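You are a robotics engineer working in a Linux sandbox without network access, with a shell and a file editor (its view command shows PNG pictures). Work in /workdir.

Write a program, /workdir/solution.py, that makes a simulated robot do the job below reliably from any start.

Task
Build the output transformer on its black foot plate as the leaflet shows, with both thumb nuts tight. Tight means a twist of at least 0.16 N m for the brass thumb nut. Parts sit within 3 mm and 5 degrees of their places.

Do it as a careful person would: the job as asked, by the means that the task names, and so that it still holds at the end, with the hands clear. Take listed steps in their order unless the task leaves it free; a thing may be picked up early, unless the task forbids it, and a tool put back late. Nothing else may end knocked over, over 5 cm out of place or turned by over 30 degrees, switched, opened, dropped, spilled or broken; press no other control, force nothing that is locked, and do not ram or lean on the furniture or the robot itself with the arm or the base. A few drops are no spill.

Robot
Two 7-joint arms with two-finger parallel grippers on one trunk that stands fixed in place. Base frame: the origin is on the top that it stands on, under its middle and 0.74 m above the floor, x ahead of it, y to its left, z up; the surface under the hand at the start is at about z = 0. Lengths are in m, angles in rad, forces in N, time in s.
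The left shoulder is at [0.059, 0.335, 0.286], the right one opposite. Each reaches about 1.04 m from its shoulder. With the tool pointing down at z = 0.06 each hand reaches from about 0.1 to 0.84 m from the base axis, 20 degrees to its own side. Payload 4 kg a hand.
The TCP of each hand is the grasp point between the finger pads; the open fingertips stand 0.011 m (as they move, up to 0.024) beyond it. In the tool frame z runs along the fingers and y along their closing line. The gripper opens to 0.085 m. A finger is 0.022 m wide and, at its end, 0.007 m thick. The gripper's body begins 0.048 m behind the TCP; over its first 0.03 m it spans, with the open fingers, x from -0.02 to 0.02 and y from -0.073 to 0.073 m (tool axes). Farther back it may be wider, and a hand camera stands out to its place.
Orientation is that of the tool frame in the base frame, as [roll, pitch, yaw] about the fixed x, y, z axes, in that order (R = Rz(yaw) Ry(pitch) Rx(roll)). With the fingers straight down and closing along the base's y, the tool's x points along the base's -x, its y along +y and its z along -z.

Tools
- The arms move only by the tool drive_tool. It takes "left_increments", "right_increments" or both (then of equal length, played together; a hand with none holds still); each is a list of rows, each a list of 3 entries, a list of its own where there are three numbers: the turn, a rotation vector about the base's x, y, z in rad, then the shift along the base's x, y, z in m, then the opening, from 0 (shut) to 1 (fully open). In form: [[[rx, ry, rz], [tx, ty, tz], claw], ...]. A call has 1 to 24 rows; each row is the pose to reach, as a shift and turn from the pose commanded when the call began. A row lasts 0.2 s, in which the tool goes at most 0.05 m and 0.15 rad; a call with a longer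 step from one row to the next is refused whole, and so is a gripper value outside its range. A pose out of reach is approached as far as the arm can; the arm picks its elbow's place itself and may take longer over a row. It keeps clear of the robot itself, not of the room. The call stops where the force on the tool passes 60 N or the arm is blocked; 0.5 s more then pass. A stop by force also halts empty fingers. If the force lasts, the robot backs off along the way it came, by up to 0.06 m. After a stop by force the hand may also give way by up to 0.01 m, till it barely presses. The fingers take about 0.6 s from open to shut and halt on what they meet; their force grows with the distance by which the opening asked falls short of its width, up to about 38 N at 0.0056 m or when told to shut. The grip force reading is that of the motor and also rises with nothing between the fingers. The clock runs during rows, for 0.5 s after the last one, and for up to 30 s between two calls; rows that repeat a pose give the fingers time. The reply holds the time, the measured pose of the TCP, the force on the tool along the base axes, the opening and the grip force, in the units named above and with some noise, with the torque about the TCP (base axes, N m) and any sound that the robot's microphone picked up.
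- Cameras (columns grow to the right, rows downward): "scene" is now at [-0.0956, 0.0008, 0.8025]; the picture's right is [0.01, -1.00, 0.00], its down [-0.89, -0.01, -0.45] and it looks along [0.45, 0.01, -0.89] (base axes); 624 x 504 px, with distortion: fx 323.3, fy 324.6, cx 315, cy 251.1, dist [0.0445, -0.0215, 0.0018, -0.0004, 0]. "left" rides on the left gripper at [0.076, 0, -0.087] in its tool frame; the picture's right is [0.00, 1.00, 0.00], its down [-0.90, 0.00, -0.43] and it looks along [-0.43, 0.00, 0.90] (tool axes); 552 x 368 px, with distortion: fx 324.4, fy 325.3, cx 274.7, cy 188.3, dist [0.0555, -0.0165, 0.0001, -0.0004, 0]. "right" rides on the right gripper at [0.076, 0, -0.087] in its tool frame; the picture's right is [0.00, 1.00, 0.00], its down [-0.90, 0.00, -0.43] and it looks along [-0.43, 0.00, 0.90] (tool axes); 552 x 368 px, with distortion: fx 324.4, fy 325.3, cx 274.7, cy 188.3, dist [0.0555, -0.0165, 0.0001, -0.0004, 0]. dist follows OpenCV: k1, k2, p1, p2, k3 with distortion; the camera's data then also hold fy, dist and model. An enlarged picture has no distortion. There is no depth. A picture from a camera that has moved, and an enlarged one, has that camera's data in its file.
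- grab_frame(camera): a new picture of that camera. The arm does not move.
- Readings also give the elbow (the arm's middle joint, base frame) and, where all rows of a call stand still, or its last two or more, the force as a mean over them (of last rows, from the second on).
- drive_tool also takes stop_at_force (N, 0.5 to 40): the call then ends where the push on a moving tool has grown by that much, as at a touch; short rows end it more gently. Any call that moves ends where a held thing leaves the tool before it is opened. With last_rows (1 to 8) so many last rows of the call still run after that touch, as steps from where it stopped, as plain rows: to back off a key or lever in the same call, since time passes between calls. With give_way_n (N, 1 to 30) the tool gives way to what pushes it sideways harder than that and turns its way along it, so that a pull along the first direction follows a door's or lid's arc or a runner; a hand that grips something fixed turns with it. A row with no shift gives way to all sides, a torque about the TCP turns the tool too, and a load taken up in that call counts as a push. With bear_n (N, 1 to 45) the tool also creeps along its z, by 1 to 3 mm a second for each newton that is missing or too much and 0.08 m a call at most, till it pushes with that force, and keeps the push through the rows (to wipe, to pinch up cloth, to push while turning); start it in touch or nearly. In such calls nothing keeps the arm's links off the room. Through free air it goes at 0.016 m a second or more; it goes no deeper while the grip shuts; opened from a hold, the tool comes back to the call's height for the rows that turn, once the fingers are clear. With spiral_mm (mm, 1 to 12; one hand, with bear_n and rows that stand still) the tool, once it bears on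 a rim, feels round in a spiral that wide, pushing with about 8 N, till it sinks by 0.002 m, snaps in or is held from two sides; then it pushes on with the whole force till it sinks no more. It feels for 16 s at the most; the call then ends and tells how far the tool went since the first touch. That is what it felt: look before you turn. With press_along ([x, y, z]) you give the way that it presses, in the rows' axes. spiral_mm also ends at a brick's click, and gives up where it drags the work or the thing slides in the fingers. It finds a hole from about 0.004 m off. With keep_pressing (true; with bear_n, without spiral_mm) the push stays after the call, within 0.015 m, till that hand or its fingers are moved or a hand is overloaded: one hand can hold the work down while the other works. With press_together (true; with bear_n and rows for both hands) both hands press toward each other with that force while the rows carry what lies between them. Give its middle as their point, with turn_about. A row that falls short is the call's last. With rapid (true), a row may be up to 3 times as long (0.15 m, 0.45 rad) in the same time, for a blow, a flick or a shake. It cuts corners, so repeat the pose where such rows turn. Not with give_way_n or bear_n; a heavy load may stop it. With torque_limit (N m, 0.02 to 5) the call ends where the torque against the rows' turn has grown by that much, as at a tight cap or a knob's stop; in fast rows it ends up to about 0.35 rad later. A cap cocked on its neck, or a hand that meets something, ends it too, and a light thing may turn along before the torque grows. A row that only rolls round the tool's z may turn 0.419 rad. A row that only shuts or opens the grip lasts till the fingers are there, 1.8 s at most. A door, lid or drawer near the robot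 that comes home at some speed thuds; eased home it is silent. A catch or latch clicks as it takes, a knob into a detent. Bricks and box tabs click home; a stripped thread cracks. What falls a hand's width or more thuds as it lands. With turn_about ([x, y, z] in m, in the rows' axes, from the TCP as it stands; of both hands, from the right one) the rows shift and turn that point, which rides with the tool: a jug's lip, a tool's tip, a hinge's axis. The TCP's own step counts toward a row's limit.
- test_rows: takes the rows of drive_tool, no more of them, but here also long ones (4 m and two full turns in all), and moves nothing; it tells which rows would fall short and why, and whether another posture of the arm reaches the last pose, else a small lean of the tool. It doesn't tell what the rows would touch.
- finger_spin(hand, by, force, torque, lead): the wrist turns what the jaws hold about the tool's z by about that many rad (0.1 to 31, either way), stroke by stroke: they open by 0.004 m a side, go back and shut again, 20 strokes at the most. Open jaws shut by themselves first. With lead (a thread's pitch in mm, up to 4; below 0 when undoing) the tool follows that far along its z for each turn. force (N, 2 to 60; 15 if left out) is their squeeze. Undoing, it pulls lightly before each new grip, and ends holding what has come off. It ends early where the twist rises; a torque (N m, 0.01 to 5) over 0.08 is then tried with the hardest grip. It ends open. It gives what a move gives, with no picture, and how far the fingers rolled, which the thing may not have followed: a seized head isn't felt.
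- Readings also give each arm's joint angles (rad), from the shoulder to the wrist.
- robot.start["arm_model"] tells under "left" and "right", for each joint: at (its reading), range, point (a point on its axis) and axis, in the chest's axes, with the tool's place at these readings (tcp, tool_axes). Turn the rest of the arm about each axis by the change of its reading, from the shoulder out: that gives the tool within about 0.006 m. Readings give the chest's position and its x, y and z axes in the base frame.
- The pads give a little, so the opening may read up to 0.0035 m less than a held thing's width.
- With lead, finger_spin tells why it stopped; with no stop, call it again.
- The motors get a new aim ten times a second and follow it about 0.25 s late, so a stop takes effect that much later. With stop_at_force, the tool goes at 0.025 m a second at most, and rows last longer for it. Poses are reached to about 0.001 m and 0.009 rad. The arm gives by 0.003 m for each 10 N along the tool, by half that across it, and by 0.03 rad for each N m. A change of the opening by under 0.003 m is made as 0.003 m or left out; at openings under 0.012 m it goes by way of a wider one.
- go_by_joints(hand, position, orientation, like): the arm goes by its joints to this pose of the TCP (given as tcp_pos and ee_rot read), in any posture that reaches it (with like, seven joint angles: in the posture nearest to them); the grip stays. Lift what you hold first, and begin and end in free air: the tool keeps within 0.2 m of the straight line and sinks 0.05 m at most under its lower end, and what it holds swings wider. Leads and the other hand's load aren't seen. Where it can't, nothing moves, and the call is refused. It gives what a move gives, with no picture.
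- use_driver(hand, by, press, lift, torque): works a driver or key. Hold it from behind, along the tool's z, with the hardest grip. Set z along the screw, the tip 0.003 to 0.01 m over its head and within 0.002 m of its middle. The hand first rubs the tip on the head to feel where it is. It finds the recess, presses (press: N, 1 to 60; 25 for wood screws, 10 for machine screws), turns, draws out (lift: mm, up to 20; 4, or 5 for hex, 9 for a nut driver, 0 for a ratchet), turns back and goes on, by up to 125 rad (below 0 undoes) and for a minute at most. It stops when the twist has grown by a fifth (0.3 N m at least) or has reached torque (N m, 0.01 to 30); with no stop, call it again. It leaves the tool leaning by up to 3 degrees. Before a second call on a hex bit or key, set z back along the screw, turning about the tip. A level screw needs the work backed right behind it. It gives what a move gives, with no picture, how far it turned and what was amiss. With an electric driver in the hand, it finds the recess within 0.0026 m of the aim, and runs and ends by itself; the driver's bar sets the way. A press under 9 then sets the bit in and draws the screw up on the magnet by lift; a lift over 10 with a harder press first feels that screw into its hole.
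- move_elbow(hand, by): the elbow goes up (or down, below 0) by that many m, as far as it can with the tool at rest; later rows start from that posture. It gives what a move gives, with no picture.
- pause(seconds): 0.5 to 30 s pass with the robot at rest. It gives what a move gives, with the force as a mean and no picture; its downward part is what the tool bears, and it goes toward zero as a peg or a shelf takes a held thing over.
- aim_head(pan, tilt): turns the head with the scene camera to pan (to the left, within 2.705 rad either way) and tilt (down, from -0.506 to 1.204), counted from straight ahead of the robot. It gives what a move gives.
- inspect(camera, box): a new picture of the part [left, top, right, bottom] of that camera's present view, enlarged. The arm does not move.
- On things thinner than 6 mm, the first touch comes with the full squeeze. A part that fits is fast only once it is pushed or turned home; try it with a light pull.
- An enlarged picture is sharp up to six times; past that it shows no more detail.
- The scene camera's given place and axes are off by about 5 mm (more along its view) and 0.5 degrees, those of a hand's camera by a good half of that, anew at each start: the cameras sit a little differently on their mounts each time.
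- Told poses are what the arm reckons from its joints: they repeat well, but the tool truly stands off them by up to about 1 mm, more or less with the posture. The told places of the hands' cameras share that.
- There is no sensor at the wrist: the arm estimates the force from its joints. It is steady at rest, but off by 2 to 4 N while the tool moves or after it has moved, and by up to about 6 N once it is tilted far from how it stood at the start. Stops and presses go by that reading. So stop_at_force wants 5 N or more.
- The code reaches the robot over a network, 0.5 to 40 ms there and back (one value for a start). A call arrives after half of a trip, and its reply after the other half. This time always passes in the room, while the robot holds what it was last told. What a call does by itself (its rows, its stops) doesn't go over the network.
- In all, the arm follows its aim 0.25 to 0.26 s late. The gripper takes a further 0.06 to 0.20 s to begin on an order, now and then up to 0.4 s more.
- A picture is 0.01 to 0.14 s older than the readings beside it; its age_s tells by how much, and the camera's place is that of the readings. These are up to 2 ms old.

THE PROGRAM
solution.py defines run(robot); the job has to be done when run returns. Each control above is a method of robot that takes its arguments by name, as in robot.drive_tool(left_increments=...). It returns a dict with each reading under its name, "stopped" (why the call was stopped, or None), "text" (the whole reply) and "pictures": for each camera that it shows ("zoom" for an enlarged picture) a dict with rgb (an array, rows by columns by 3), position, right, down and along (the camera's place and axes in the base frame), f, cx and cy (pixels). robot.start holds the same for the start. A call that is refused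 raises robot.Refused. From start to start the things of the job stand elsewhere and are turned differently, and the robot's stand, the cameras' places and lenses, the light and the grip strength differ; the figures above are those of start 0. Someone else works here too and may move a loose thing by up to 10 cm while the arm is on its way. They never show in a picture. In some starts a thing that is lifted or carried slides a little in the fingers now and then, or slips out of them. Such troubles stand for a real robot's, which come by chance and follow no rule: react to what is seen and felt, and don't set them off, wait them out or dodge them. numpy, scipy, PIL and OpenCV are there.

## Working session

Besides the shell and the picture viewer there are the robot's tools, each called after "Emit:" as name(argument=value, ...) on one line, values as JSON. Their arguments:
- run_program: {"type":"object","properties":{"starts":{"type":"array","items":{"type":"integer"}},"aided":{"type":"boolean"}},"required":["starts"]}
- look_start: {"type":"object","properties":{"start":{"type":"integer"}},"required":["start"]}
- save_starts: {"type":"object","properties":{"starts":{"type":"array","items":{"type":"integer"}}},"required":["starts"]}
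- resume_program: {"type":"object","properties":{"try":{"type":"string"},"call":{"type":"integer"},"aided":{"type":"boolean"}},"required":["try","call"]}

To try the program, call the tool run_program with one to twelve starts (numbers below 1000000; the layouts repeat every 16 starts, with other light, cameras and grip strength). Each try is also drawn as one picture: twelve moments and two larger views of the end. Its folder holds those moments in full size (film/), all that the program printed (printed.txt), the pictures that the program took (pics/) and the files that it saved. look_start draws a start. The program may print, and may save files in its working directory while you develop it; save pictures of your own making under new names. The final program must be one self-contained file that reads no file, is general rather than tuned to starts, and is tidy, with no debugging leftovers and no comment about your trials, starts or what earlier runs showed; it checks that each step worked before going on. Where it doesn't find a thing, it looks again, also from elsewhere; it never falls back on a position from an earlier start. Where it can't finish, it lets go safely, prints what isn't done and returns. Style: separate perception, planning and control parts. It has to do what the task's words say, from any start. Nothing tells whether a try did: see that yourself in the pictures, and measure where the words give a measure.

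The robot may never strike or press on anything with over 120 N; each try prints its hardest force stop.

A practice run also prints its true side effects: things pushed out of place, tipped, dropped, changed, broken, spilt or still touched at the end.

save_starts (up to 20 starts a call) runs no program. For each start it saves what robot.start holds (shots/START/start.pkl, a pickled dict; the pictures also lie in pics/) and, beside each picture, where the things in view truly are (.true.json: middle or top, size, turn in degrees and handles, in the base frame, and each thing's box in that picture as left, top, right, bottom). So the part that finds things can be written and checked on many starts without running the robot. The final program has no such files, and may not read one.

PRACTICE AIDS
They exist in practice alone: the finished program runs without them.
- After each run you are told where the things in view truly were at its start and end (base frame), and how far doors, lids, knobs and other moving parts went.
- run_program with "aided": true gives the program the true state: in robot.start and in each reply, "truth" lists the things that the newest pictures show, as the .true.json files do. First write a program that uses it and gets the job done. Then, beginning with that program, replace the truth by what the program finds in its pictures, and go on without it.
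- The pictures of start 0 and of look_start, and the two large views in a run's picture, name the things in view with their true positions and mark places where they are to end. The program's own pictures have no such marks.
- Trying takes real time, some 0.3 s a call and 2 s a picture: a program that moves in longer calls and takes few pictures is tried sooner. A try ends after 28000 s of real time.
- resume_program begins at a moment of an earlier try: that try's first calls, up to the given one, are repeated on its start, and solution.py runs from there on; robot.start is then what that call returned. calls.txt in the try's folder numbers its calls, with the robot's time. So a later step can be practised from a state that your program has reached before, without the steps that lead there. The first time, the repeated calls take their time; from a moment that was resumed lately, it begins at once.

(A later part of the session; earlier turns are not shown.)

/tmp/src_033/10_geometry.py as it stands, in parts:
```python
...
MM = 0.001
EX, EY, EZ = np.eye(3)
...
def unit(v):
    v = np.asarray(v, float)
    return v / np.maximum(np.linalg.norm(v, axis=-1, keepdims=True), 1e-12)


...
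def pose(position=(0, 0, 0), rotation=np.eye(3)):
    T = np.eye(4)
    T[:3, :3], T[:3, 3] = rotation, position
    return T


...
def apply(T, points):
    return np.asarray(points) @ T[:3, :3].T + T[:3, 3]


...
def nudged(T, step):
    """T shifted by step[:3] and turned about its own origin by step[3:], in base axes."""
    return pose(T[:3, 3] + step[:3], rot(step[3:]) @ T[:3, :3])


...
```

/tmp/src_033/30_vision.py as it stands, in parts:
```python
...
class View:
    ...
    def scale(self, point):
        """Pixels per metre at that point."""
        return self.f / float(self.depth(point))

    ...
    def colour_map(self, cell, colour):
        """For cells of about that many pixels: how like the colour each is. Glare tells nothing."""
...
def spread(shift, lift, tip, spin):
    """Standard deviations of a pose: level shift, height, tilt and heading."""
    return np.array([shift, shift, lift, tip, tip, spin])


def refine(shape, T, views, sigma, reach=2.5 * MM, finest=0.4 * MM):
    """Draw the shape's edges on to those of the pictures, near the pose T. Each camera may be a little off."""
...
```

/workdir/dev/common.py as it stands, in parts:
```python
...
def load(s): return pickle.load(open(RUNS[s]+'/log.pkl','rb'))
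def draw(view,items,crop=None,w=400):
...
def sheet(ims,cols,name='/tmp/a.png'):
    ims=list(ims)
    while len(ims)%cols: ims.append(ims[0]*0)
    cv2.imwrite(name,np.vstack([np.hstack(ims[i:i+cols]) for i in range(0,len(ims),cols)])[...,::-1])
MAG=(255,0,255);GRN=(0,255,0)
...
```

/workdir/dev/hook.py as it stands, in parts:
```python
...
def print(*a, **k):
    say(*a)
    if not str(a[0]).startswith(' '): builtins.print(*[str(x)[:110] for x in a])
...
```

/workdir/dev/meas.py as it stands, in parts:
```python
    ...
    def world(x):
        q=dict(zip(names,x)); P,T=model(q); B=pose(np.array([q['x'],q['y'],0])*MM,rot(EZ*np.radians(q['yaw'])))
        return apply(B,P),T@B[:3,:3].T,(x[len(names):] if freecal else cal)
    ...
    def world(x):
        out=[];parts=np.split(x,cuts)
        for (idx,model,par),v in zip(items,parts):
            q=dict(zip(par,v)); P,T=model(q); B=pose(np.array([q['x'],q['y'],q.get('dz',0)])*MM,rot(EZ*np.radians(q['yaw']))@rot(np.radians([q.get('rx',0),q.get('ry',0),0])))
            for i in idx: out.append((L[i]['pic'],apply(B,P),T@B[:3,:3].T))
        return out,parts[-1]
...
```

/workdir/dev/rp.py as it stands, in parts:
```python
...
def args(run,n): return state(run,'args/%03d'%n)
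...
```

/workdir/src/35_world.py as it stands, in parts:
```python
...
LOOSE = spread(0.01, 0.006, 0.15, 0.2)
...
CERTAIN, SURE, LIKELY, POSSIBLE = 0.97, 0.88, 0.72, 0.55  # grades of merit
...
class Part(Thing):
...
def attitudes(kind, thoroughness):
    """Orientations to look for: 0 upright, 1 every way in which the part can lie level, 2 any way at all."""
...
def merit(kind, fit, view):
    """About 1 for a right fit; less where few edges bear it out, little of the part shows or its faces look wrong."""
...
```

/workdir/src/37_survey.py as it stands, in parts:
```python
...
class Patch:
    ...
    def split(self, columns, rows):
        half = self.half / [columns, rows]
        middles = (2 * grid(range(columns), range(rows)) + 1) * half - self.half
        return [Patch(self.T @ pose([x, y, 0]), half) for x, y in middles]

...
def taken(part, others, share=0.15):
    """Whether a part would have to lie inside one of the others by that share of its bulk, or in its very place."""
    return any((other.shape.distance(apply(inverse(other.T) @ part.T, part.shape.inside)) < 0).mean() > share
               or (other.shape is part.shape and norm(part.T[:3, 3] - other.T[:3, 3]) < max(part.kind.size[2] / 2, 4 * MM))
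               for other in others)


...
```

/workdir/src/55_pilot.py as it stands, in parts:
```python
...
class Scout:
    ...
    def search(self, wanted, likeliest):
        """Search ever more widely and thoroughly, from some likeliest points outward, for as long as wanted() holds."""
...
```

View /tmp/a.png

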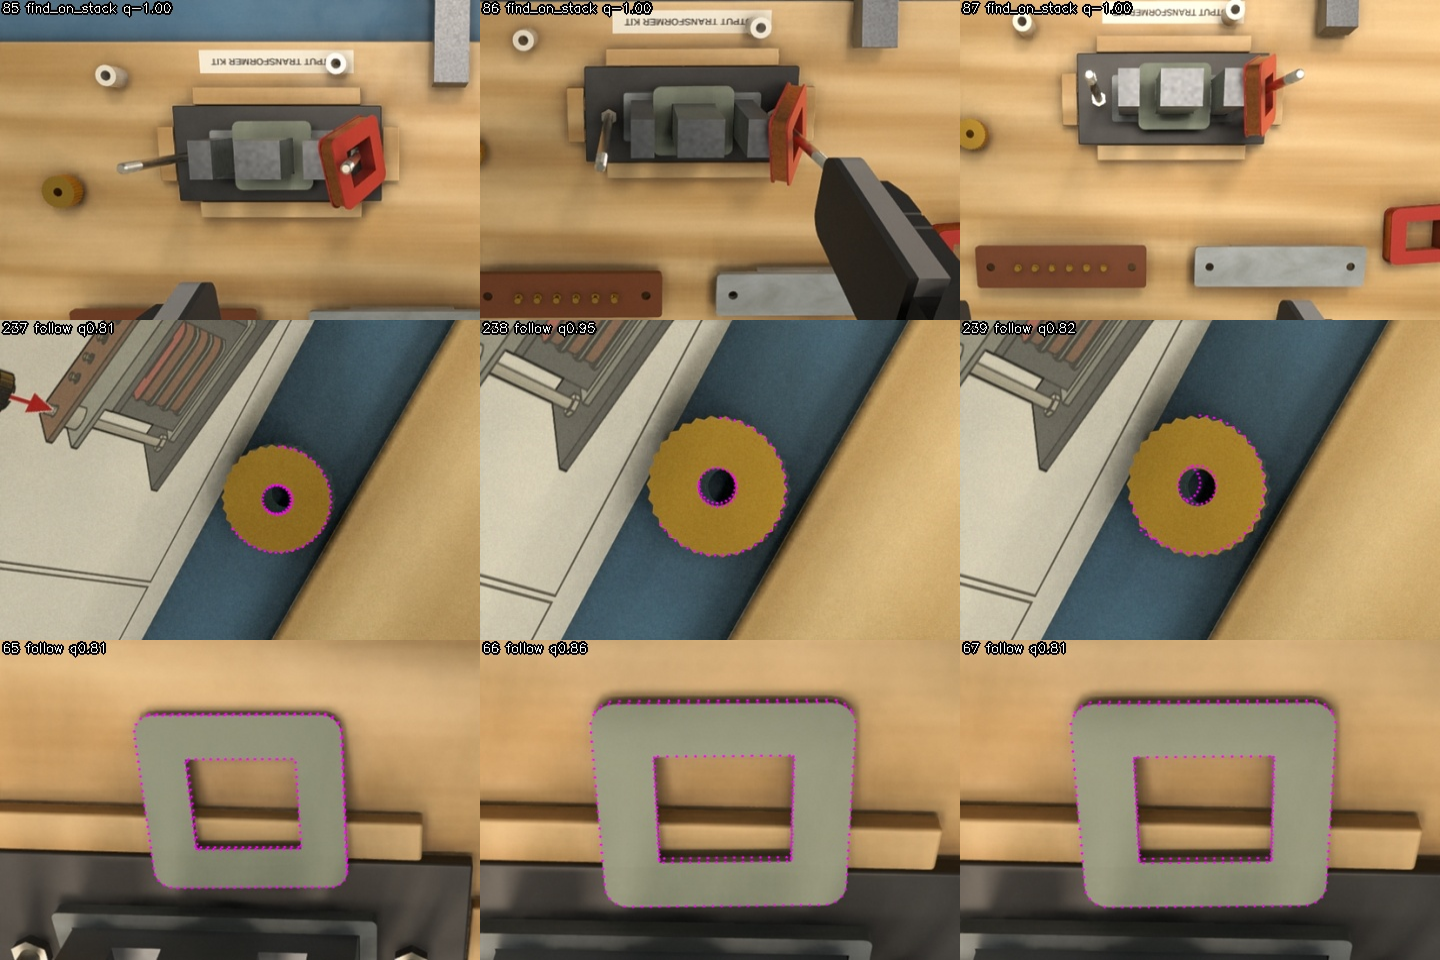

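```bash
cd /workdir; cat > /tmp/t1.py <<'E'
exec(open('/workdir/dev/rp.py').read())
np.set_printoptions(precision=2,suppress=True,linewidth=200)
name,a,k,r=args('034_start2',85); kind,views,world=a
print(len(attitudes(kind,2)))
truth=args('034_start2',169)[3].T
for v in views:
    f=refine(kind.shape,truth,[v],LOOSE,4*MM); print('true?',f.quality,merit(kind,f,v),f.T[:3,3]*1e3,f.T[:3,2],taken(Part(kind,f.T),world.built,0.15))
cell=np.clip(kind.shape.reach / 16, 1.2 * MM, 2.5 * MM)
for i,view in enumerate(views):
  for height in (0.025,0.05,0.075):
    guesses = [pose(apply(world.foot.T, EZ * height), R) for R in attitudes(kind, 2)]
    for s,T in search(view, kind.shape, guesses, 0.1, cell, 6, kind.colour, 0.3 * kind.shape.reach)[:4]:
        al=refine(kind.shape, T, [view], spread(0.01, 0.015, 0.2, 0.2), 2.5 * cell)
        print(i,height,'%.3f'%s,T[:3,3]*1e3,T[:3,2],'-> q%.2f m%.2f'%(al.quality,merit(kind,al,view)),al.T[:3,3]*1e3,al.T[:3,2])
E
python /tmp/t1.py
```

```text
754
true? 0.6666666666666666 0.8888888888888888 [301.38  53.3   54.71] [-0.01 -0.88 -0.48] False
true? 0.8153310104529616 0.87734675 [300.91  52.44  53.1 ] [-0.   -0.88 -0.48] False
true? 0.688715953307393 0.9182879377431906 [301.41  52.56  54.75] [-0.   -0.88 -0.48] False
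0 0.025 0.269 [287.52  46.81  25.1 ] [ 0.31 -0.38  0.87] -> q0.40 m0.54 [288.46  44.63  23.33] [ 0.14 -0.21  0.97]
0 0.025 0.249 [292.37  49.19  25.1 ] [0.87 0.35 0.35] -> q0.16 m0.16 [293.32  44.6   12.27] [0.83 0.49 0.26]
0 0.025 0.247 [292.37  46.73  25.1 ] [-0.  0. -1.] -> q0.45 m0.29 [291.76  47.63  34.84] [-0.17  0.01 -0.98]
0 0.025 0.234 [289.94  41.88  25.1 ] [-0. -0. -1.] -> q0.19 m0.15 [289.66  43.4   11.55] [ 0.24  0.24 -0.94]
0 0.05 0.268 [272.86  61.29  50.1 ] [ 0.16 -0.92  0.35] -> q0.16 m-0.13 [273.35  64.66 108.61] [ 0.2  -0.94  0.26]
0 0.05 0.241 [290.66  45.26  50.1 ] [-0. -0. -1.] -> q0.46 m0.40 [289.44  46.56  53.32] [-0.17  0.21 -0.96]
0 0.05 0.237 [290.66  49.8   50.1 ] [-0.  0. -1.] -> q0.36 m0.24 [290.07  48.57  41.77] [-0.26  0.11 -0.96]
0 0.05 0.236 [290.66  47.53  50.1 ] [ 0.03  0.37 -0.93] -> q0.23 m0.09 [289.1   47.31  39.64] [ 0.08  0.39 -0.92]
0 0.075 0.280 [270.92  62.37  75.1 ] [ 0.16 -0.92  0.35] -> q0.17 m-0.11 [273.38  63.45  95.37] [ 0.2  -0.92  0.33]
0 0.075 0.257 [289.32  47.61  75.1 ] [ 0.03  0.37 -0.93] -> q0.41 m0.54 [289.46  45.52  62.38] [-0.03  0.1  -0.99]
0 0.075 0.255 [289.32  43.44  75.1 ] [-0. -0. -1.] -> q0.45 m0.44 [289.61  44.61  69.34] [-0.03  0.1  -0.99]
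0 0.075 0.230 [293.46  49.63  75.1 ] [-0.  0. -1.] -> q0.44 m0.23 [293.75  48.31  94.44] [-0.15 -0.01 -0.99]
1 0.025 0.201 [317.32  67.74  25.1 ] [0.18 0.92 0.35] -> q0.26 m0.22 [309.44  65.54  26.29] [0.24 0.91 0.33]
1 0.025 0.200 [275.44  62.87  25.1 ] [ 0.17 -0.99  0.  ] -> q0.13 m-0.27 [278.25  64.69  21.3 ] [ 0.19 -0.98  0.01]
1 0.025 0.187 [324.91  65.77  25.1 ] [0.22 0.94 0.27] -> q0.25 m0.26 [323.52  57.23  17.02] [0.24 0.97 0.02]
1 0.025 0.155 [319.85  67.89  25.1 ] [-0.25 -0.9  -0.35] -> q0.25 m0.02 [327.78  63.67  27.87] [-0.25 -0.89 -0.37]
1 0.05 0.206 [270.37  53.25  50.1 ] [ 0.17 -0.99  0.  ] -> q0.19 m-0.14 [271.2   48.47  55.  ] [ 0.18 -0.97  0.18]
1 0.05 0.194 [318.51  58.27  50.1 ] [0.22 0.94 0.27] -> q0.22 m0.03 [320.44  61.53  47.37] [0.14 0.95 0.28]
1 0.05 0.175 [272.61  57.76  50.1 ] [-0.2  -0.98  0.  ] -> q0.11 m-0.19 [272.28  60.81  42.95] [-0.27 -0.96 -0.02]
1 0.05 0.170 [309.13  57.72  50.1 ] [0.18 0.92 0.35] -> q0.14 m-0.24 [329.34  49.41  54.8 ] [0.32 0.88 0.35]
1 0.075 0.208 [264.26  42.23  75.1 ] [ 0.17 -0.99  0.  ] -> q0.14 m-0.21 [264.07  37.48  77.53] [ 0.27 -0.95  0.14]
1 0.075 0.195 [268.38  50.52  75.1 ] [-0.01 -1.    0.  ] -> q0.15 m-0.20 [268.92  54.94  59.62] [-0.01 -1.   -0.01]
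1 0.075 0.193 [308.47  48.83  75.1 ] [0.22 0.94 0.27] -> q0.28 m-0.00 [311.05  52.75  56.77] [0.3  0.91 0.29]
1 0.075 0.190 [302.    50.51  75.1 ] [0.18 0.92 0.35] -> q0.22 m0.05 [308.72  55.34  66.52] [0.09 0.94 0.34]
2 0.025 0.250 [291.61  45.4   25.1 ] [ 0.31 -0.38  0.87] -> q0.48 m0.41 [295.16  38.56  44.17] [ 0.33 -0.52  0.78]
2 0.025 0.247 [279.6   65.75  25.1 ] [-0. -1.  0.] -> q0.17 m-0.12 [280.25  60.57  28.84] [-0.03 -0.97  0.25]
2 0.025 0.230 [283.59  70.21  25.1 ] [-0.05 -0.96 -0.27] -> q0.26 m0.28 [284.68  64.9   30.3 ] [ 0.09 -0.96 -0.28]
2 0.025 0.224 [289.6   49.52  25.1 ] [ 0.21 -0.7   0.68] -> q0.40 m0.42 [293.32  45.21  35.38] [ 0.13 -0.77  0.63]
2 0.05 0.220 [297.37  41.72  50.1 ] [ 0.21 -0.7   0.68] -> q0.42 m0.25 [300.31  35.62  66.25] [ 0.3  -0.71  0.64]
2 0.05 0.194 [295.02  39.13  50.1 ] [ 0.31 -0.38  0.87] -> q0.36 m0.16 [294.57  38.49  45.67] [ 0.29 -0.28  0.91]
2 0.05 0.193 [288.02  60.84  50.1 ] [-0.05 -0.96 -0.27] -> q0.32 m0.42 [286.06  73.34   6.14] [ 0.06 -0.95 -0.32]
2 0.05 0.188 [285.7   55.79  50.1 ] [-0. -1.  0.] -> q0.26 m0.06 [290.19  53.04  61.21] [ 0.   -1.    0.03]
2 0.075 0.208 [301.9   33.55  75.1 ] [ 0.21 -0.7   0.68] -> q0.33 m-0.04 [301.84  32.05  79.06] [ 0.34 -0.74  0.58]
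2 0.075 0.184 [291.16  53.26  75.1 ] [-0.22 -0.94 -0.27] -> q0.15 m0.05 [311.3   54.71  62.29] [-0.29 -0.89 -0.35]
2 0.075 0.182 [286.9   30.51  75.1 ] [1.   0.08 0.  ] -> q0.37 m-0.07 [286.97  25.12  77.02] [ 1.   -0.05 -0.09]
2 0.075 0.170 [289.03  46.37  75.1 ] [-0. -1.  0.] -> q0.13 m-0.12 [289.53  48.36  68.65] [-0.03 -1.    0.03]
```

```bash
cd /workdir; cat dev/common.py | head -30; python - <<'E'
import json,glob,numpy as np,cv2,math
im=np.full((900,1250,3),255,np.uint8)
def P(x,y): return (int(625+x*1250),int(330-y*1250))
cv2.rectangle(im,P(-.31,.14),P(.31,-.14),(0,140,200),1); cv2.rectangle(im,P(-.075,-.025),P(.075,-.095),(0,0,0),1)
col={'core':(0,0,0),'red':(0,0,255),'yellow coil':(0,200,220),'bar':(120,120,120),'spacer':(255,0,0),'nut':(0,160,0),'leaflet':(255,0,255)}
for s in range(16):
    seen={}
    for f in glob.glob(f'shots/{s}/**/*.true.json',recursive=True):
        d=json.load(open(f))
        for t in (d if isinstance(d,list) else d['things']): seen[(t['name'],tuple(t['centre']))]=t
    b=[t for t in seen.values() if 'kit board' in t['name']][0]['centre']
    for t in seen.values():
        n=t['name']; k='bar' if 'bar' in n else next((k for k in col if k in n),None)
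        if not k or (k=='red' and 'coil' not in n): continue
        x,y=-(t['centre'][1]-b[1]),t['centre'][0]-b[0]
        if k=='leaflet': print(s,n[:5],'%.3f %.3f'%(x,y),t['yaw'],end=' | '); continue
        cv2.circle(im,P(x,y),7,col[k],-1 if abs(t.get('tilt',0))<3 else 2); cv2.putText(im,str(s),(P(x,y)[0]+7,P(x,y)[1]),0,.4,col[k],1)
cv2.imwrite('/tmp/a.png',im[:760])
E
```

```text
import glob,pickle,time,sys
for f in sorted(glob.glob('/workdir/src/*.py')): exec(compile(open(f).read(),f,'exec'))
np.set_printoptions(precision=2,suppress=True,linewidth=190)
RUNS={s:f'/workdir/runs/{"007" if s in(4,8) else "008"}_start{s}' for s in(0,1,3,4,6,7,8,10,11,14)}
def load(s): return pickle.load(open(RUNS[s]+'/log.pkl','rb'))
def draw(view,items,crop=None,w=400):
    im=np.clip(view.rgb,0,255).astype(np.uint8); allp=[]
    pts=[(outline(view,sh,T)[1],c) for sh,T,c in items]
    x0=y0=0; s=w/im.shape[1]
    if crop and pts and len(pts[0][0]):
        p=pts[0][0]; c=(p.min(0)+p.max(0))/2; r=max((p.max(0)-p.min(0)).max()*crop/2,20); x0,y0=c[0]-r,c[1]-r*.75; s=w/2/r
    im=cv2.warpAffine(im,np.array([[s,0,-x0*s],[0,s,-y0*s]]),(w,int(w*.75)),flags=cv2.INTER_CUBIC)
    for p,c in pts:
        for u in p: cv2.circle(im,tuple(np.round((u-[x0,y0])*s*16).astype(int).tolist()),10,c,-1,cv2.LINE_AA,4)
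    return im
def label(im,t,y=12): cv2.putText(im,t,(2,y),0,.42,(0,0,0),3); cv2.putText(im,t,(2,y),0,.42,(255,255,255),1); return im
def sheet(ims,cols,name='/tmp/a.png'):
    ims=list(ims)
    while len(ims)%cols: ims.append(ims[0]*0)
    cv2.imwrite(name,np.vstack([np.hstack(ims[i:i+cols]) for i in range(0,len(ims),cols)])[...,::-1])
MAG=(255,0,255);GRN=(0,255,0)
NAMES = {'brass thumb nut': NUT, 'brown terminal board': TERMINAL, 'ceramic spacer': SPACER, 'core bar': BAR, 'insulating washer': WASHER,
         'red coil': RED_COIL, 'yellow coil': YELLOW_COIL, 'steel clamp': CLAMP, 'three-legged core': CORE}
def true_parts(d):
    out=[]
    for t in d['truth']:
        if t['name'] in NAMES:
            k=NAMES[t['name']]; p=np.array(t['centre'])+EZ*{CLAMP:0.003,TERMINAL:-0.003}.get(k,0)
            if not any(k is o[0] and norm(p-o[1][:3,3])<0.004 for o in out): out.append((k,pose(p,rot(EZ*math.radians(t['yaw']))),t.get('tilt',0)))
    return outTraceback (most recent call last):
  File "<stdin>", line 11, in <module>
IndexError: list index out of range
```

View /tmp/a.png

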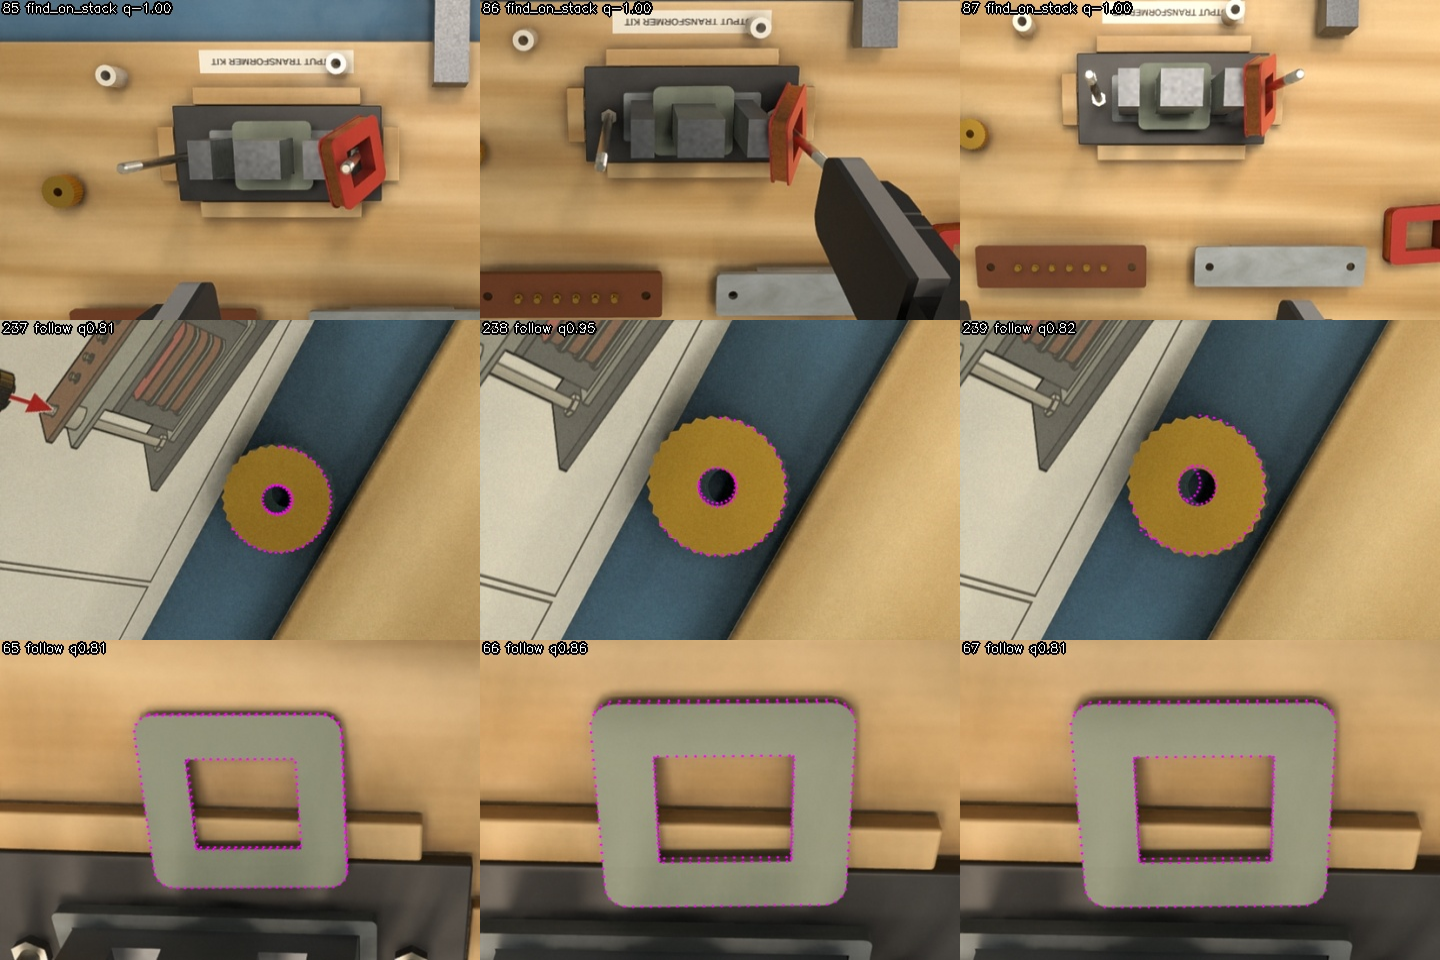

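```bash
cd /workdir; cat > dev/laymap.py <<'E'
import json,glob,numpy as np,cv2,math
im=np.full((900,1250,3),255,np.uint8)
def P(x,y): return (int(625+x*1250),int(330-y*1250))
cv2.rectangle(im,P(-.31,.14),P(.31,-.14),(0,140,200),1); cv2.rectangle(im,P(-.075,-.025),P(.075,-.095),(0,0,0),1)
col={'core':(0,0,0),'red':(0,0,255),'yellow coil':(0,200,220),'bar':(120,120,120),'spacer':(255,0,0),'nut':(0,160,0),'leaflet':(255,0,255)}
for s in range(16):
    seen={}
    for f in glob.glob(f'shots/{s}/**/*.true.json',recursive=True):
        d=json.load(open(f))
        for t in (d if isinstance(d,list) else d['things']): seen[(t['name'],tuple(t['centre']))]=t
    b=[np.array(t['centre'])-[.075,o,0] for t in seen.values() for n,o in (('clamp',.09),('terminal',-.09)) if n in t['name']]
    if not b: print('none',s); continue
    b=b[0]; print('\n',s,b[:2].round(3),end=' ')
    for t in seen.values():
        n=t['name']; k='bar' if 'bar' in n else next((k for k in col if k in n),None)
        if not k or (k=='red' and 'coil' not in n): continue
        x,y=-(t['centre'][1]-b[1]),t['centre'][0]-b[0]
        if k=='leaflet': print(n[:5],'%.3f %.3f'%(x,y),t['yaw'],end=' | '); continue
        cv2.circle(im,P(x,y),7,col[k],-1 if abs(t.get('tilt',0))<3 else 2); cv2.putText(im,str(s),(P(x,y)[0]+7,P(x,y)[1]),0,.4,col[k],1)
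cv2.imwrite('/tmp/a.png',im[:760])
E
python dev/laymap.py; cat > /tmp/t1.py <<'E'
exec(open('/workdir/dev/rp.py').read())
def find_on_stack(kind, views, world):
    cell, random, fits = np.clip(kind.shape.reach / 16, 1.2 * MM, 2.5 * MM), np.random.default_rng(SEED), []
    for view in views:
        guesses = [world.foot.T @ pose(random.uniform([-0.07, -0.04, 0.02], [0.07, 0.04, 0.125]), R)
                   for R in Rotation.random(N, random).as_matrix()]
        for reach, stir in ((0.06, 0.25), (0.015, 0.15), (0.008, 0.08), (0.005, 0)):
            best = [T for _, T in search(view, kind.shape, guesses, reach, cell, 12, kind.colour, 0.3 * kind.shape.reach)]
            guesses = [nudged(T, random.normal(0, spread(0, 0.04, 1, 1) * stir)) for T in best for _ in range(40)]
        for T in best:
            alone = refine(kind.shape, T, [view], spread(0.01, 0.015, 0.2, 0.2), 2.5 * cell)
            if merit(kind, alone, view) > POSSIBLE and not taken(Part(kind, alone.T), world.built + world.loose, 0.4):
                fits.append(refine(kind.shape, alone.T, views, LOOSE, 3 * MM))
    for fit in fits:
        fit.merit = np.median([merit(kind, fit, view) for view in views])
    print([round(float(f.merit),2) for f in fits])
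    free = [fit for fit in fits if fit.merit > LIKELY and not taken(Part(kind, fit.T), world.built + world.loose)]
    return max(free, key=lambda fit: fit.merit, default=None)
N=3000
import subprocess
cases=[(l.split('/')[1],int(l.split('#')[1].split()[0]),l.split('#')[1][:70]) for l in subprocess.getoutput('grep find_on_stack runs/034_*/log.txt').splitlines()]
for run,n,txt in cases:
    name,a,k,r=args(run,n); kind,views,world=a
    for SEED in (0,):
        t=time.time(); f=find_on_stack(kind,views,world); print(run,kind.name,txt,'=>',None if f is None else (round(f.merit,2),f.T[:3,3]*1e3,f.T[:3,2]),'%.0fs'%(time.time()-t))
E
python /tmp/t1.py
```

```text
 0 [ 0.31  -0.055] trans 0.020 0.271 -92.0 | 
 1 [ 0.36  -0.005] trans -0.035 0.264 -90.0 | 
 2 [ 0.36  -0.005] 
 3 [0.36  0.195] 
 4 [0.36  0.195] trans -0.028 0.261 -91.0 | 
 5 [ 0.36  -0.005] trans 0.043 0.280 -88.0 | 
 6 [0.36  0.095] 
 7 [0.31  0.145] trans -0.013 0.286 -89.0 | 
 8 [0.31  0.195] power -0.600 0.218 -90.0 | 
 9 [0.36  0.145] power -0.600 0.218 -90.0 | 
 10 [0.31  0.195] power -0.600 0.219 -90.0 | 
 11 [ 0.36  -0.005] trans 0.000 0.275 -90.0 | 
 12 [0.31  0.195] trans -0.000 0.275 -90.0 | 
 13 [ 0.36  -0.005] 
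 14 [ 0.36  -0.005] trans 0.000 0.275 -90.0 | 
 15 [0.36  0.145] trans -0.017 0.266 -91.0 | [0.29, 0.43, 0.16, 0.52, 0.64, 0.35, 0.49, 0.5, 0.45, 0.05, 0.5, 0.51, 0.48]
034_start0 clamp 203 None => None 13s
[0.18, 0.17, 0.67, 0.67, 0.77, 0.57, 0.24, 0.16, 0.46, 0.38, 0.47]
034_start11 clamp 174 q0.62 m0.73 at [215.76  39.51  10.31] moved [  -84.55    44.45     => (np.float64(0.77), array([215.81,  39.5 ,  10.67]), array([ 0.14, -0.02, -0.99])) 12s
[0.33]
034_start2 red coil 85 None => None 14s
[0.17, 0.1, 0.05, 0.08, 0.18, 0.06]
034_start2 red coil 148 None => None 15s
[-0.12, 0.28, 0.24, 0.08, 0.32, 0.27, 0.24]
034_start2 red coil 155 None => None 14s
[-0.07, 0.07, 0.02, 0.2, 0.08, 0.12]
034_start2 red coil 162 None => None 14s
[0.29, 0.28, 0.89, 0.17, 0.0, 0.22, 0.15, -0.26, 0.39, 0.24, 0.44]
034_start2 red coil 169 q0.66 m0.88 at [301.58  52.92  51.81] moved [   1.9    57.99   51. => (np.float64(0.89), array([301.59,  52.92,  51.79]), array([ 0.  , -0.88, -0.48])) 15s
[0.5, 0.45, 0.41, 0.38, 0.37, 0.38, 0.66, 0.45, 0.38, 0.51, 0.66, 0.94, 0.19, 0.46, 0.78, 0.65, 0.69, 0.78, 0.69, 0.75, 0.85, 0.79, 0.56, 0.58]
034_start2 core bar 196 q0.68 m0.75 at [307.41  -8.39  84.33] moved [   7.73   -3.31   84. => (np.float64(0.94), array([307.13,  -8.04,  76.76]), array([-0.01,  0.  ,  1.  ])) 10s
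[0.7, 0.34, 0.49, 1.19, 0.65, 0.33, 0.18, 0.5, 0.52, 0.53, 0.31, 1.19, 1.19, 0.49, 0.74, 0.58, 0.46, 0.49, 0.77, 0.7, 1.19, 1.19, 0.65, 0.65, 0.66, 0.79, 0.67, 1.19, 0.66, 1.18]
034_start3 yellow coil 109 q0.89 m1.19 at [300.93 193.64  50.69] moved [    0.22    -0.59     => (np.float64(1.19), array([300.92, 193.64,  50.66]), array([-0.02, -0.  ,  1.  ])) 18s
[0.04]
034_start5 terminal board 62 None => None 14s
[0.56, 0.47, 0.41, 0.56, 0.54, 0.57, 0.54, 0.82, 0.81, 0.79, 0.79, 0.79, 0.84, 0.78, 0.74, 0.81, 0.84, 0.98, 0.51, 0.54, 0.54, 0.52]
034_start5 spacer 241 q0.85 m0.94 at [298.89 -33.96  97.15] moved [   -1.54   -28.37     => (np.float64(0.84), array([300.56, -36.66,  97.02]), array([ 0.16, -0.16, -0.97])) 13s
```

View /tmp/a.png

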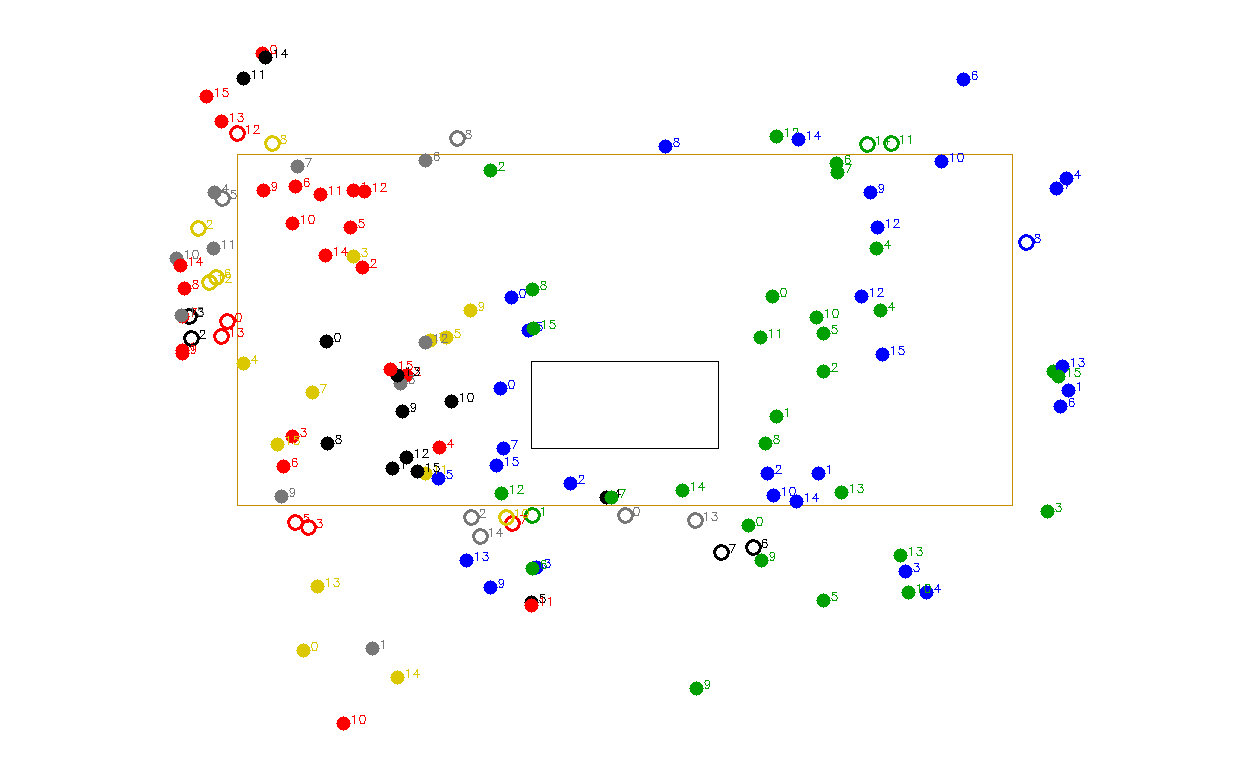

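```bash
cd /workdir; cat > /tmp/t2.py <<'E'
exec(open('/workdir/dev/rp.py').read())
name,a,k,r=args('034_start2',85); kind,views,world=a
truth=refine(kind.shape,args('034_start2',169)[3].T,views,LOOSE,4*MM).T
ims=[]
rng=np.random.default_rng(0)
for v in views:
    for cell in (1.2*MM,1.7*MM,2.3*MM):
        print('%.1f'%(cell*1e3),[round(search(v,kind.shape,[truth],0.01,cell,1,c)[0][0],3) for c in (kind.colour,None)],
          [[round(float(np.median([ (search(v,kind.shape,[nudged(truth,np.r_[0,0,0,s*unit(rng.normal(size=3))])],0.01,cell,1,kind.colour) or [(0,)])[0][0] for _ in range(15)])),3)] for s in (0.1,0.2,0.3)])
    ims.append(draw(v,[(kind.shape,truth,MAG)],2.0)); cm=v.colour_map(2.3*MM*v.scale(truth[:3,3]),kind.colour); ims.append(cv2.cvtColor(cv2.resize((cm*255).astype(np.uint8),(400,300)),cv2.COLOR_GRAY2RGB))
    print(v.rgb.shape, v.scale(truth[:3,3]))
sheet(ims[::2]+ims[1::2],3)
E
python /tmp/t2.py
```

```text
1.2 [0.273, 0.397] [[0.217], [0.181], [0.175]]
1.7 [0.195, 0.31] [[0.175], [0.161], [0.153]]
2.3 [0.16, 0.258] [[0.16], [0.143], [0.136]]
(372, 552, 3) 1765.6779966336148
1.2 [0.052, 0.407] [[0.101], [0.12], [0.078]]
1.7 [0.114, 0.312] [[0.114], [0.137], [0.058]]
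2.3 [0.108, 0.251] [[0.11], [0.085], [0.048]]
(372, 552, 3) 1812.459207106628
1.2 [0.143, 0.391] [[0.127], [0.1], [0.091]]
1.7 [0.133, 0.354] [[0.105], [0.085], [0.101]]
2.3 [0.087, 0.219] [[0.068], [0.073], [0.063]]
(372, 552, 3) 1631.8185263398154
```

View /tmp/a.png

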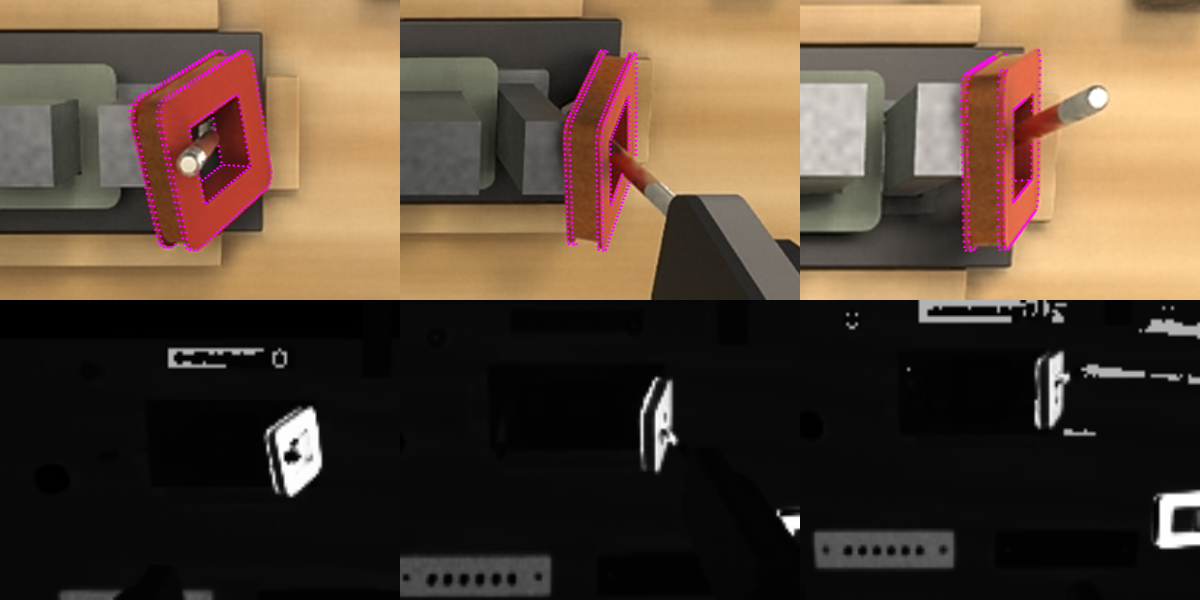

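```bash
cd /workdir; cat > /tmp/t1.py <<'E'
exec(open('/workdir/dev/rp.py').read())
def find_on_stack(kind, views, world):
    cell, random, fits = np.clip(kind.shape.reach / CD, 1.0 * MM, 2 * MM), np.random.default_rng(SEED), []
    for view, colour in itertools.product(views, COL(kind)):
        guesses = [world.foot.T @ pose(random.uniform([-0.07, -0.04, 0.02], [0.07, 0.04, 0.125]), R)
                   for R in Rotation.random(N, random).as_matrix()]
        for reach, stir in ((0.05, 0.25), (0.012, 0.15), (0.006, 0.08), (0.004, 0)):
            best = [T for _, T in search(view, kind.shape, guesses, reach, cell, KEEP, colour, 0.3 * kind.shape.reach)
                    if not taken(Part(kind, T), world.built, 0.5)]
            guesses = [nudged(T, random.normal(0, spread(0, 0.04, 1, 1) * stir)) for T in best for _ in range(30)]
        for T in best:
            alone = refine(kind.shape, T, [view], spread(0.01, 0.015, 0.2, 0.2), 4 * MM)
            if merit(kind, alone, view) > POSSIBLE and not taken(Part(kind, alone.T), world.built + world.loose, 0.4):
                fits.append(refine(kind.shape, alone.T, views, LOOSE, 4 * MM))
    for fit in fits:
        fit.merit = np.median([merit(kind, fit, view) for view in views])
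    free = [fit for fit in fits if fit.merit > LIKELY and not taken(Part(kind, fit.T), world.built + world.loose)]
    print('  ',sorted(round(float(f.merit),2) for f in free),end=' ')
    return max(free, key=lambda fit: fit.merit, default=None)
N=3000;KEEP=20;CD=30;SEED=0
COL=(lambda k:[k.colour]) if sys.argv[1]=='c' else (lambda k:[None])
import subprocess
cases=[(l.split('/')[1],int(l.split('#')[1].split()[0]),l.split('#')[1][:70]) for l in subprocess.getoutput('grep find_on_stack runs/034_*/log.txt').splitlines()]
for run,n,txt in cases:
    name,a,k,r=args(run,n); kind,views,world=a
    t=time.time(); f=find_on_stack(kind,views,world); print(run[4:],kind.name,n,'=>',None if f is None else (f.T[:3,3]*1e3,f.T[:3,2]),'%.0fs'%(time.time()-t))
E
export OMP_NUM_THREADS=1; python /tmp/t1.py c > /tmp/o1 & python /tmp/t1.py n > /tmp/o2; wait; cat /tmp/o1; echo; cat /tmp/o2
```

```text
   [] start0 clamp 203 => None 16s
   [0.78] start11 clamp 174 => (array([215.81,  39.49,  10.68]), array([ 0.14, -0.02, -0.99])) 15s
   [] start2 red coil 85 => None 17s
   [] start2 red coil 148 => None 17s
   [0.88] start2 red coil 155 => (array([301.5 ,  53.2 ,  50.11]), array([0.  , 0.88, 0.48])) 19s
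   [] start2 red coil 162 => None 19s
   [] start2 red coil 169 => None 19s
   [0.73, 0.73, 0.74, 0.77, 0.79, 0.79, 0.8, 0.8, 0.87, 0.93, 0.94, 0.94] start2 core bar 196 => (array([307.13,  -8.04,  76.76]), array([ 0.01, -0.  , -1.  ])) 15s
   [0.74, 0.82, 0.87, 0.91, 1.01, 1.12, 1.13, 1.13, 1.16, 1.17, 1.18, 1.18, 1.18, 1.19, 1.19, 1.19, 1.19, 1.19] start3 yellow coil 109 => (array([300.92, 193.64,  50.67]), array([ 0.02,  0.  , -1.  ])) 26s
   [] start5 terminal board 62 => None 17s
   [0.78, 0.78, 0.78, 0.78, 0.78, 0.78, 0.79, 0.79, 0.79, 0.8, 0.8, 0.81, 0.82, 0.87, 0.89, 0.89, 0.9] start5 spacer 241 => (array([300.73, -34.74,  97.22]), array([-0.18, -0.07,  0.98])) 15s

   [] start0 clamp 203 => None 16s
   [] start11 clamp 174 => None 13s
   [] start2 red coil 85 => None 17s
   [] start2 red coil 148 => None 15s
   [] start2 red coil 155 => None 15s
   [] start2 red coil 162 => None 16s
   [] start2 red coil 169 => None 16s
   [] start2 core bar 196 => None 9s
   [] start3 yellow coil 109 => None 19s
   [] start5 terminal board 62 => None 17s
   [0.78, 0.78, 0.78, 0.78, 0.78, 0.78, 0.78, 0.79, 0.79, 0.79, 0.79, 0.79, 0.81, 0.81] start5 spacer 241 => (array([300.97, -36.83,  97.15]), array([-0.21,  0.18,  0.96])) 15s
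```

```bash
cd /workdir; sed -n '/^class Slab/,$p' src/10_geometry.py
```

```text
class Slab:
    """A box with rounded upright corners, given in mm; a cylinder is its roundest case.

    outlined: whether its edges are looked for in pictures; rims: which of its lower and upper rim are sharp
    """

    def __init__(self, length, width, bottom, top, radius=0.0, x=0.0, y=0.0, outlined=True, rims=SIDES):
        self.centre = np.array([x, y, (bottom + top) / 2]) * MM
        self.half = np.array([length, width, top - bottom]) * MM / 2
        self.radius = radius * MM
        self.outlined, self.rims = outlined, rims
        self.round = radius * 2 >= max(length, width)

    def side_distance(self, points):
        """Signed distance of the points from the outline, seen along z."""
        a = np.abs(points[..., 0] - self.centre[0]) - self.half[0] + self.radius
        b = np.abs(points[..., 1] - self.centre[1]) - self.half[1] + self.radius
        return np.hypot(np.maximum(a, 0), np.maximum(b, 0)) + np.minimum(np.maximum(a, b), 0) - self.radius

    def distance(self, points):
        """Signed distance of the points from the surface."""
        side, end = self.side_distance(points), np.abs(points[..., 2] - self.centre[2]) - self.half[2]
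        return np.hypot(np.maximum(side, 0), np.maximum(end, 0)) + np.minimum(np.maximum(side, end), 0)

    def rim(self, step):
        """Points round the outline at mid height, and the outward normals there."""
        inner = self.half[:2] - self.radius
        points, normals = [], []
        for k in range(4):
            out = np.round([math.cos(k * math.pi / 2), math.sin(k * math.pi / 2)])
            along = np.array([-out[1], out[0]])
            reach = abs(along @ inner)
            count = int(round(2 * reach / step))
            for s in (np.arange(count) + 0.5) / max(count, 1):
                points.append(out * self.half[:2] + along * reach * (2 * s - 1))
                normals.append(out)
            count = max(6 if self.round else 1, int(round(self.radius * math.pi / 2 / step))) if self.radius else 0
            for s in (np.arange(count) + 0.5) / max(count, 1):
                normal = out * math.cos(s * math.pi / 2) + along * math.sin(s * math.pi / 2)
                points.append((out + along) * inner + normal * self.radius)
                normals.append(normal)
        flat = np.zeros((len(points), 1))
        return np.hstack([points, flat]) + self.centre, np.hstack([normals, flat])

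    def heights(self, step):
        count = max(1, int(round(2 * self.half[2] / step)))
        return ((np.arange(count) + 0.5) / count * 2 - 1) * self.half[2]

    def creases(self, step, rims):
        """Points on the edges, each with the normals of the two faces that meet there."""
        points, normals = self.rim(step)
        found = [(points + s * self.half[2] * EZ, normals, np.tile(s * EZ, (len(points), 1))) for s in rims]
        if not self.radius:
            z = self.heights(step)[:, None]
            for sx, sy in itertools.product(SIDES, repeat=2):
                corner = self.centre + self.half * [sx, sy, 0]
                found.append((corner + z * EZ, np.tile(sx * EX, (len(z), 1)), np.tile(sy * EY, (len(z), 1))))
        return found

    def limbs(self, eye, step):
        """Points on the two lines along which a cylinder turns away from the eye."""
        dx, dy = eye[:2] - self.centre[:2]
        if math.hypot(dx, dy) < 2 * self.radius:
            return np.zeros((0, 3))
        spread = math.acos(self.radius / math.hypot(dx, dy))
        z = self.heights(step)[:, None]
        angles = math.atan2(dy, dx) + np.array([-spread, spread])
        return np.vstack([self.centre + self.radius * np.array([math.cos(a), math.sin(a), 0]) + z * EZ
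                          for a in angles])


def cylinder(diameter, bottom, top, **options):
    return Slab(diameter, diameter, bottom, top, diameter / 2, **options)


class Shape:
    """Slabs joined together, less some through holes, with the edges that a camera can see.

    step: the spacing of the points on its edges; grain: the size of a knurl or other detail that is left out
    """

    def __init__(self, solids, holes=(), step=2.0, grain=0.0):
        self.solids, self.holes, self.step, self.grain = list(solids), list(holes), step * MM, grain * MM
        self.low = np.min([s.centre - s.half for s in self.solids], axis=0)
        self.high = np.max([s.centre + s.half for s in self.solids], axis=0)
        self.corners = grid(*zip(self.low, self.high))
        self.reach = float(np.linalg.norm(self.corners, axis=1).max())
        self.points, self.tangents = self.edges([(s, s.rims) for s in self.solids + self.holes if s.outlined])
        self.skin = self.edges([(s, SIDES) for s in self.solids])[0]

    def inside(self):
        """Points spread through the material, in no order."""
        cells = grid(*[np.linspace(a + 0.9 * MM, b - 0.9 * MM, count) for a, b, count in zip(self.low, self.high, (12, 9, 6))])
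        return np.random.default_rng(0).permutation(cells[self.distance(cells) < -0.8 * MM])

    def edges(self, slabs):
        """Points and tangents on those edges of the slabs (each with its rims) that are edges of the whole."""
        drawn = [crease for slab, rims in slabs for crease in slab.creases(self.step, rims)]
        points, first, second = [np.vstack(column) for column in zip(*drawn)] if drawn else np.zeros((3, 0, 3))
        filled = sum(self.distance(points + 0.1 * MM * (a * first + b * second)) < 0
                     for a, b in itertools.product(SIDES, repeat=2))
        real = filled % 2 == 1
        return points[real], np.cross(first, second)[real]

    def distance(self, points):
        d = self.solids[0].distance(points)
        for solid in self.solids[1:]:
            d = np.minimum(d, solid.distance(points))
        for hole in self.holes:
            d = np.maximum(d, -hole.side_distance(points))
        return d

    def touches(self, points, margin):
        """Whether any of the points is nearer to this shape than the margin."""
        near = points[((points > self.low - margin) & (points < self.high + margin)).all(axis=1)]
        return len(near) > 0 and self.distance(near).min() < margin

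    def hides(self, points, eye):
        """Which of the points have this shape between them and the eye (all in its own frame)."""
        rays = eye - points
        rays = np.where(np.abs(rays) < 1e-9, 1e-9, rays)
        length = np.linalg.norm(rays, axis=1)
        hidden = np.zeros(len(points), bool)
        for solid in self.solids:
            a = (solid.centre - solid.half - points) / rays
            b = (solid.centre + solid.half - points) / rays
            enter = np.maximum(np.minimum(a, b).max(axis=1), 0.3 * MM / length)
            leave = np.minimum(np.maximum(a, b).min(axis=1), 1)
            cut = np.flatnonzero((leave > enter) & ~hidden)
            if len(cut):
                t = enter[cut, None] + (leave - enter)[cut, None] * np.linspace(0.03, 0.97, 9)
                samples = points[cut, None] + t[..., None] * rays[cut, None]
                d = solid.distance(samples)
                for hole in self.holes:
                    d = np.maximum(d, -hole.side_distance(samples))
                hidden[cut] = (d < -0.02 * MM).any(axis=1)
        return hidden

    def edges_seen_from(self, eye):
        points, tangents = [self.points], [self.tangents]
        for solid in self.solids:
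            if solid.round and solid.outlined:
                limbs = solid.limbs(eye, self.step)
                limbs = limbs[self.distance(limbs) > -0.05 * MM]
                points.append(limbs)
                tangents.append(np.tile(EZ, (len(limbs), 1)))
        points, tangents = np.vstack(points), np.vstack(tangents)
        seen = ~self.hides(points, eye)
        return points[seen], tangents[seen]


def collide(first, A, second, B, margin):
    """Whether two shapes at the poses A and B are nearer to each other than the margin."""
    relative = inverse(B) @ A
    if norm(np.maximum(np.maximum(second.low - relative[:3, 3], relative[:3, 3] - second.high), 0)) > first.reach + margin:
        return False
    return (second.touches(apply(relative, first.skin), margin)
            or first.touches(apply(inverse(relative), second.skin), margin))
```

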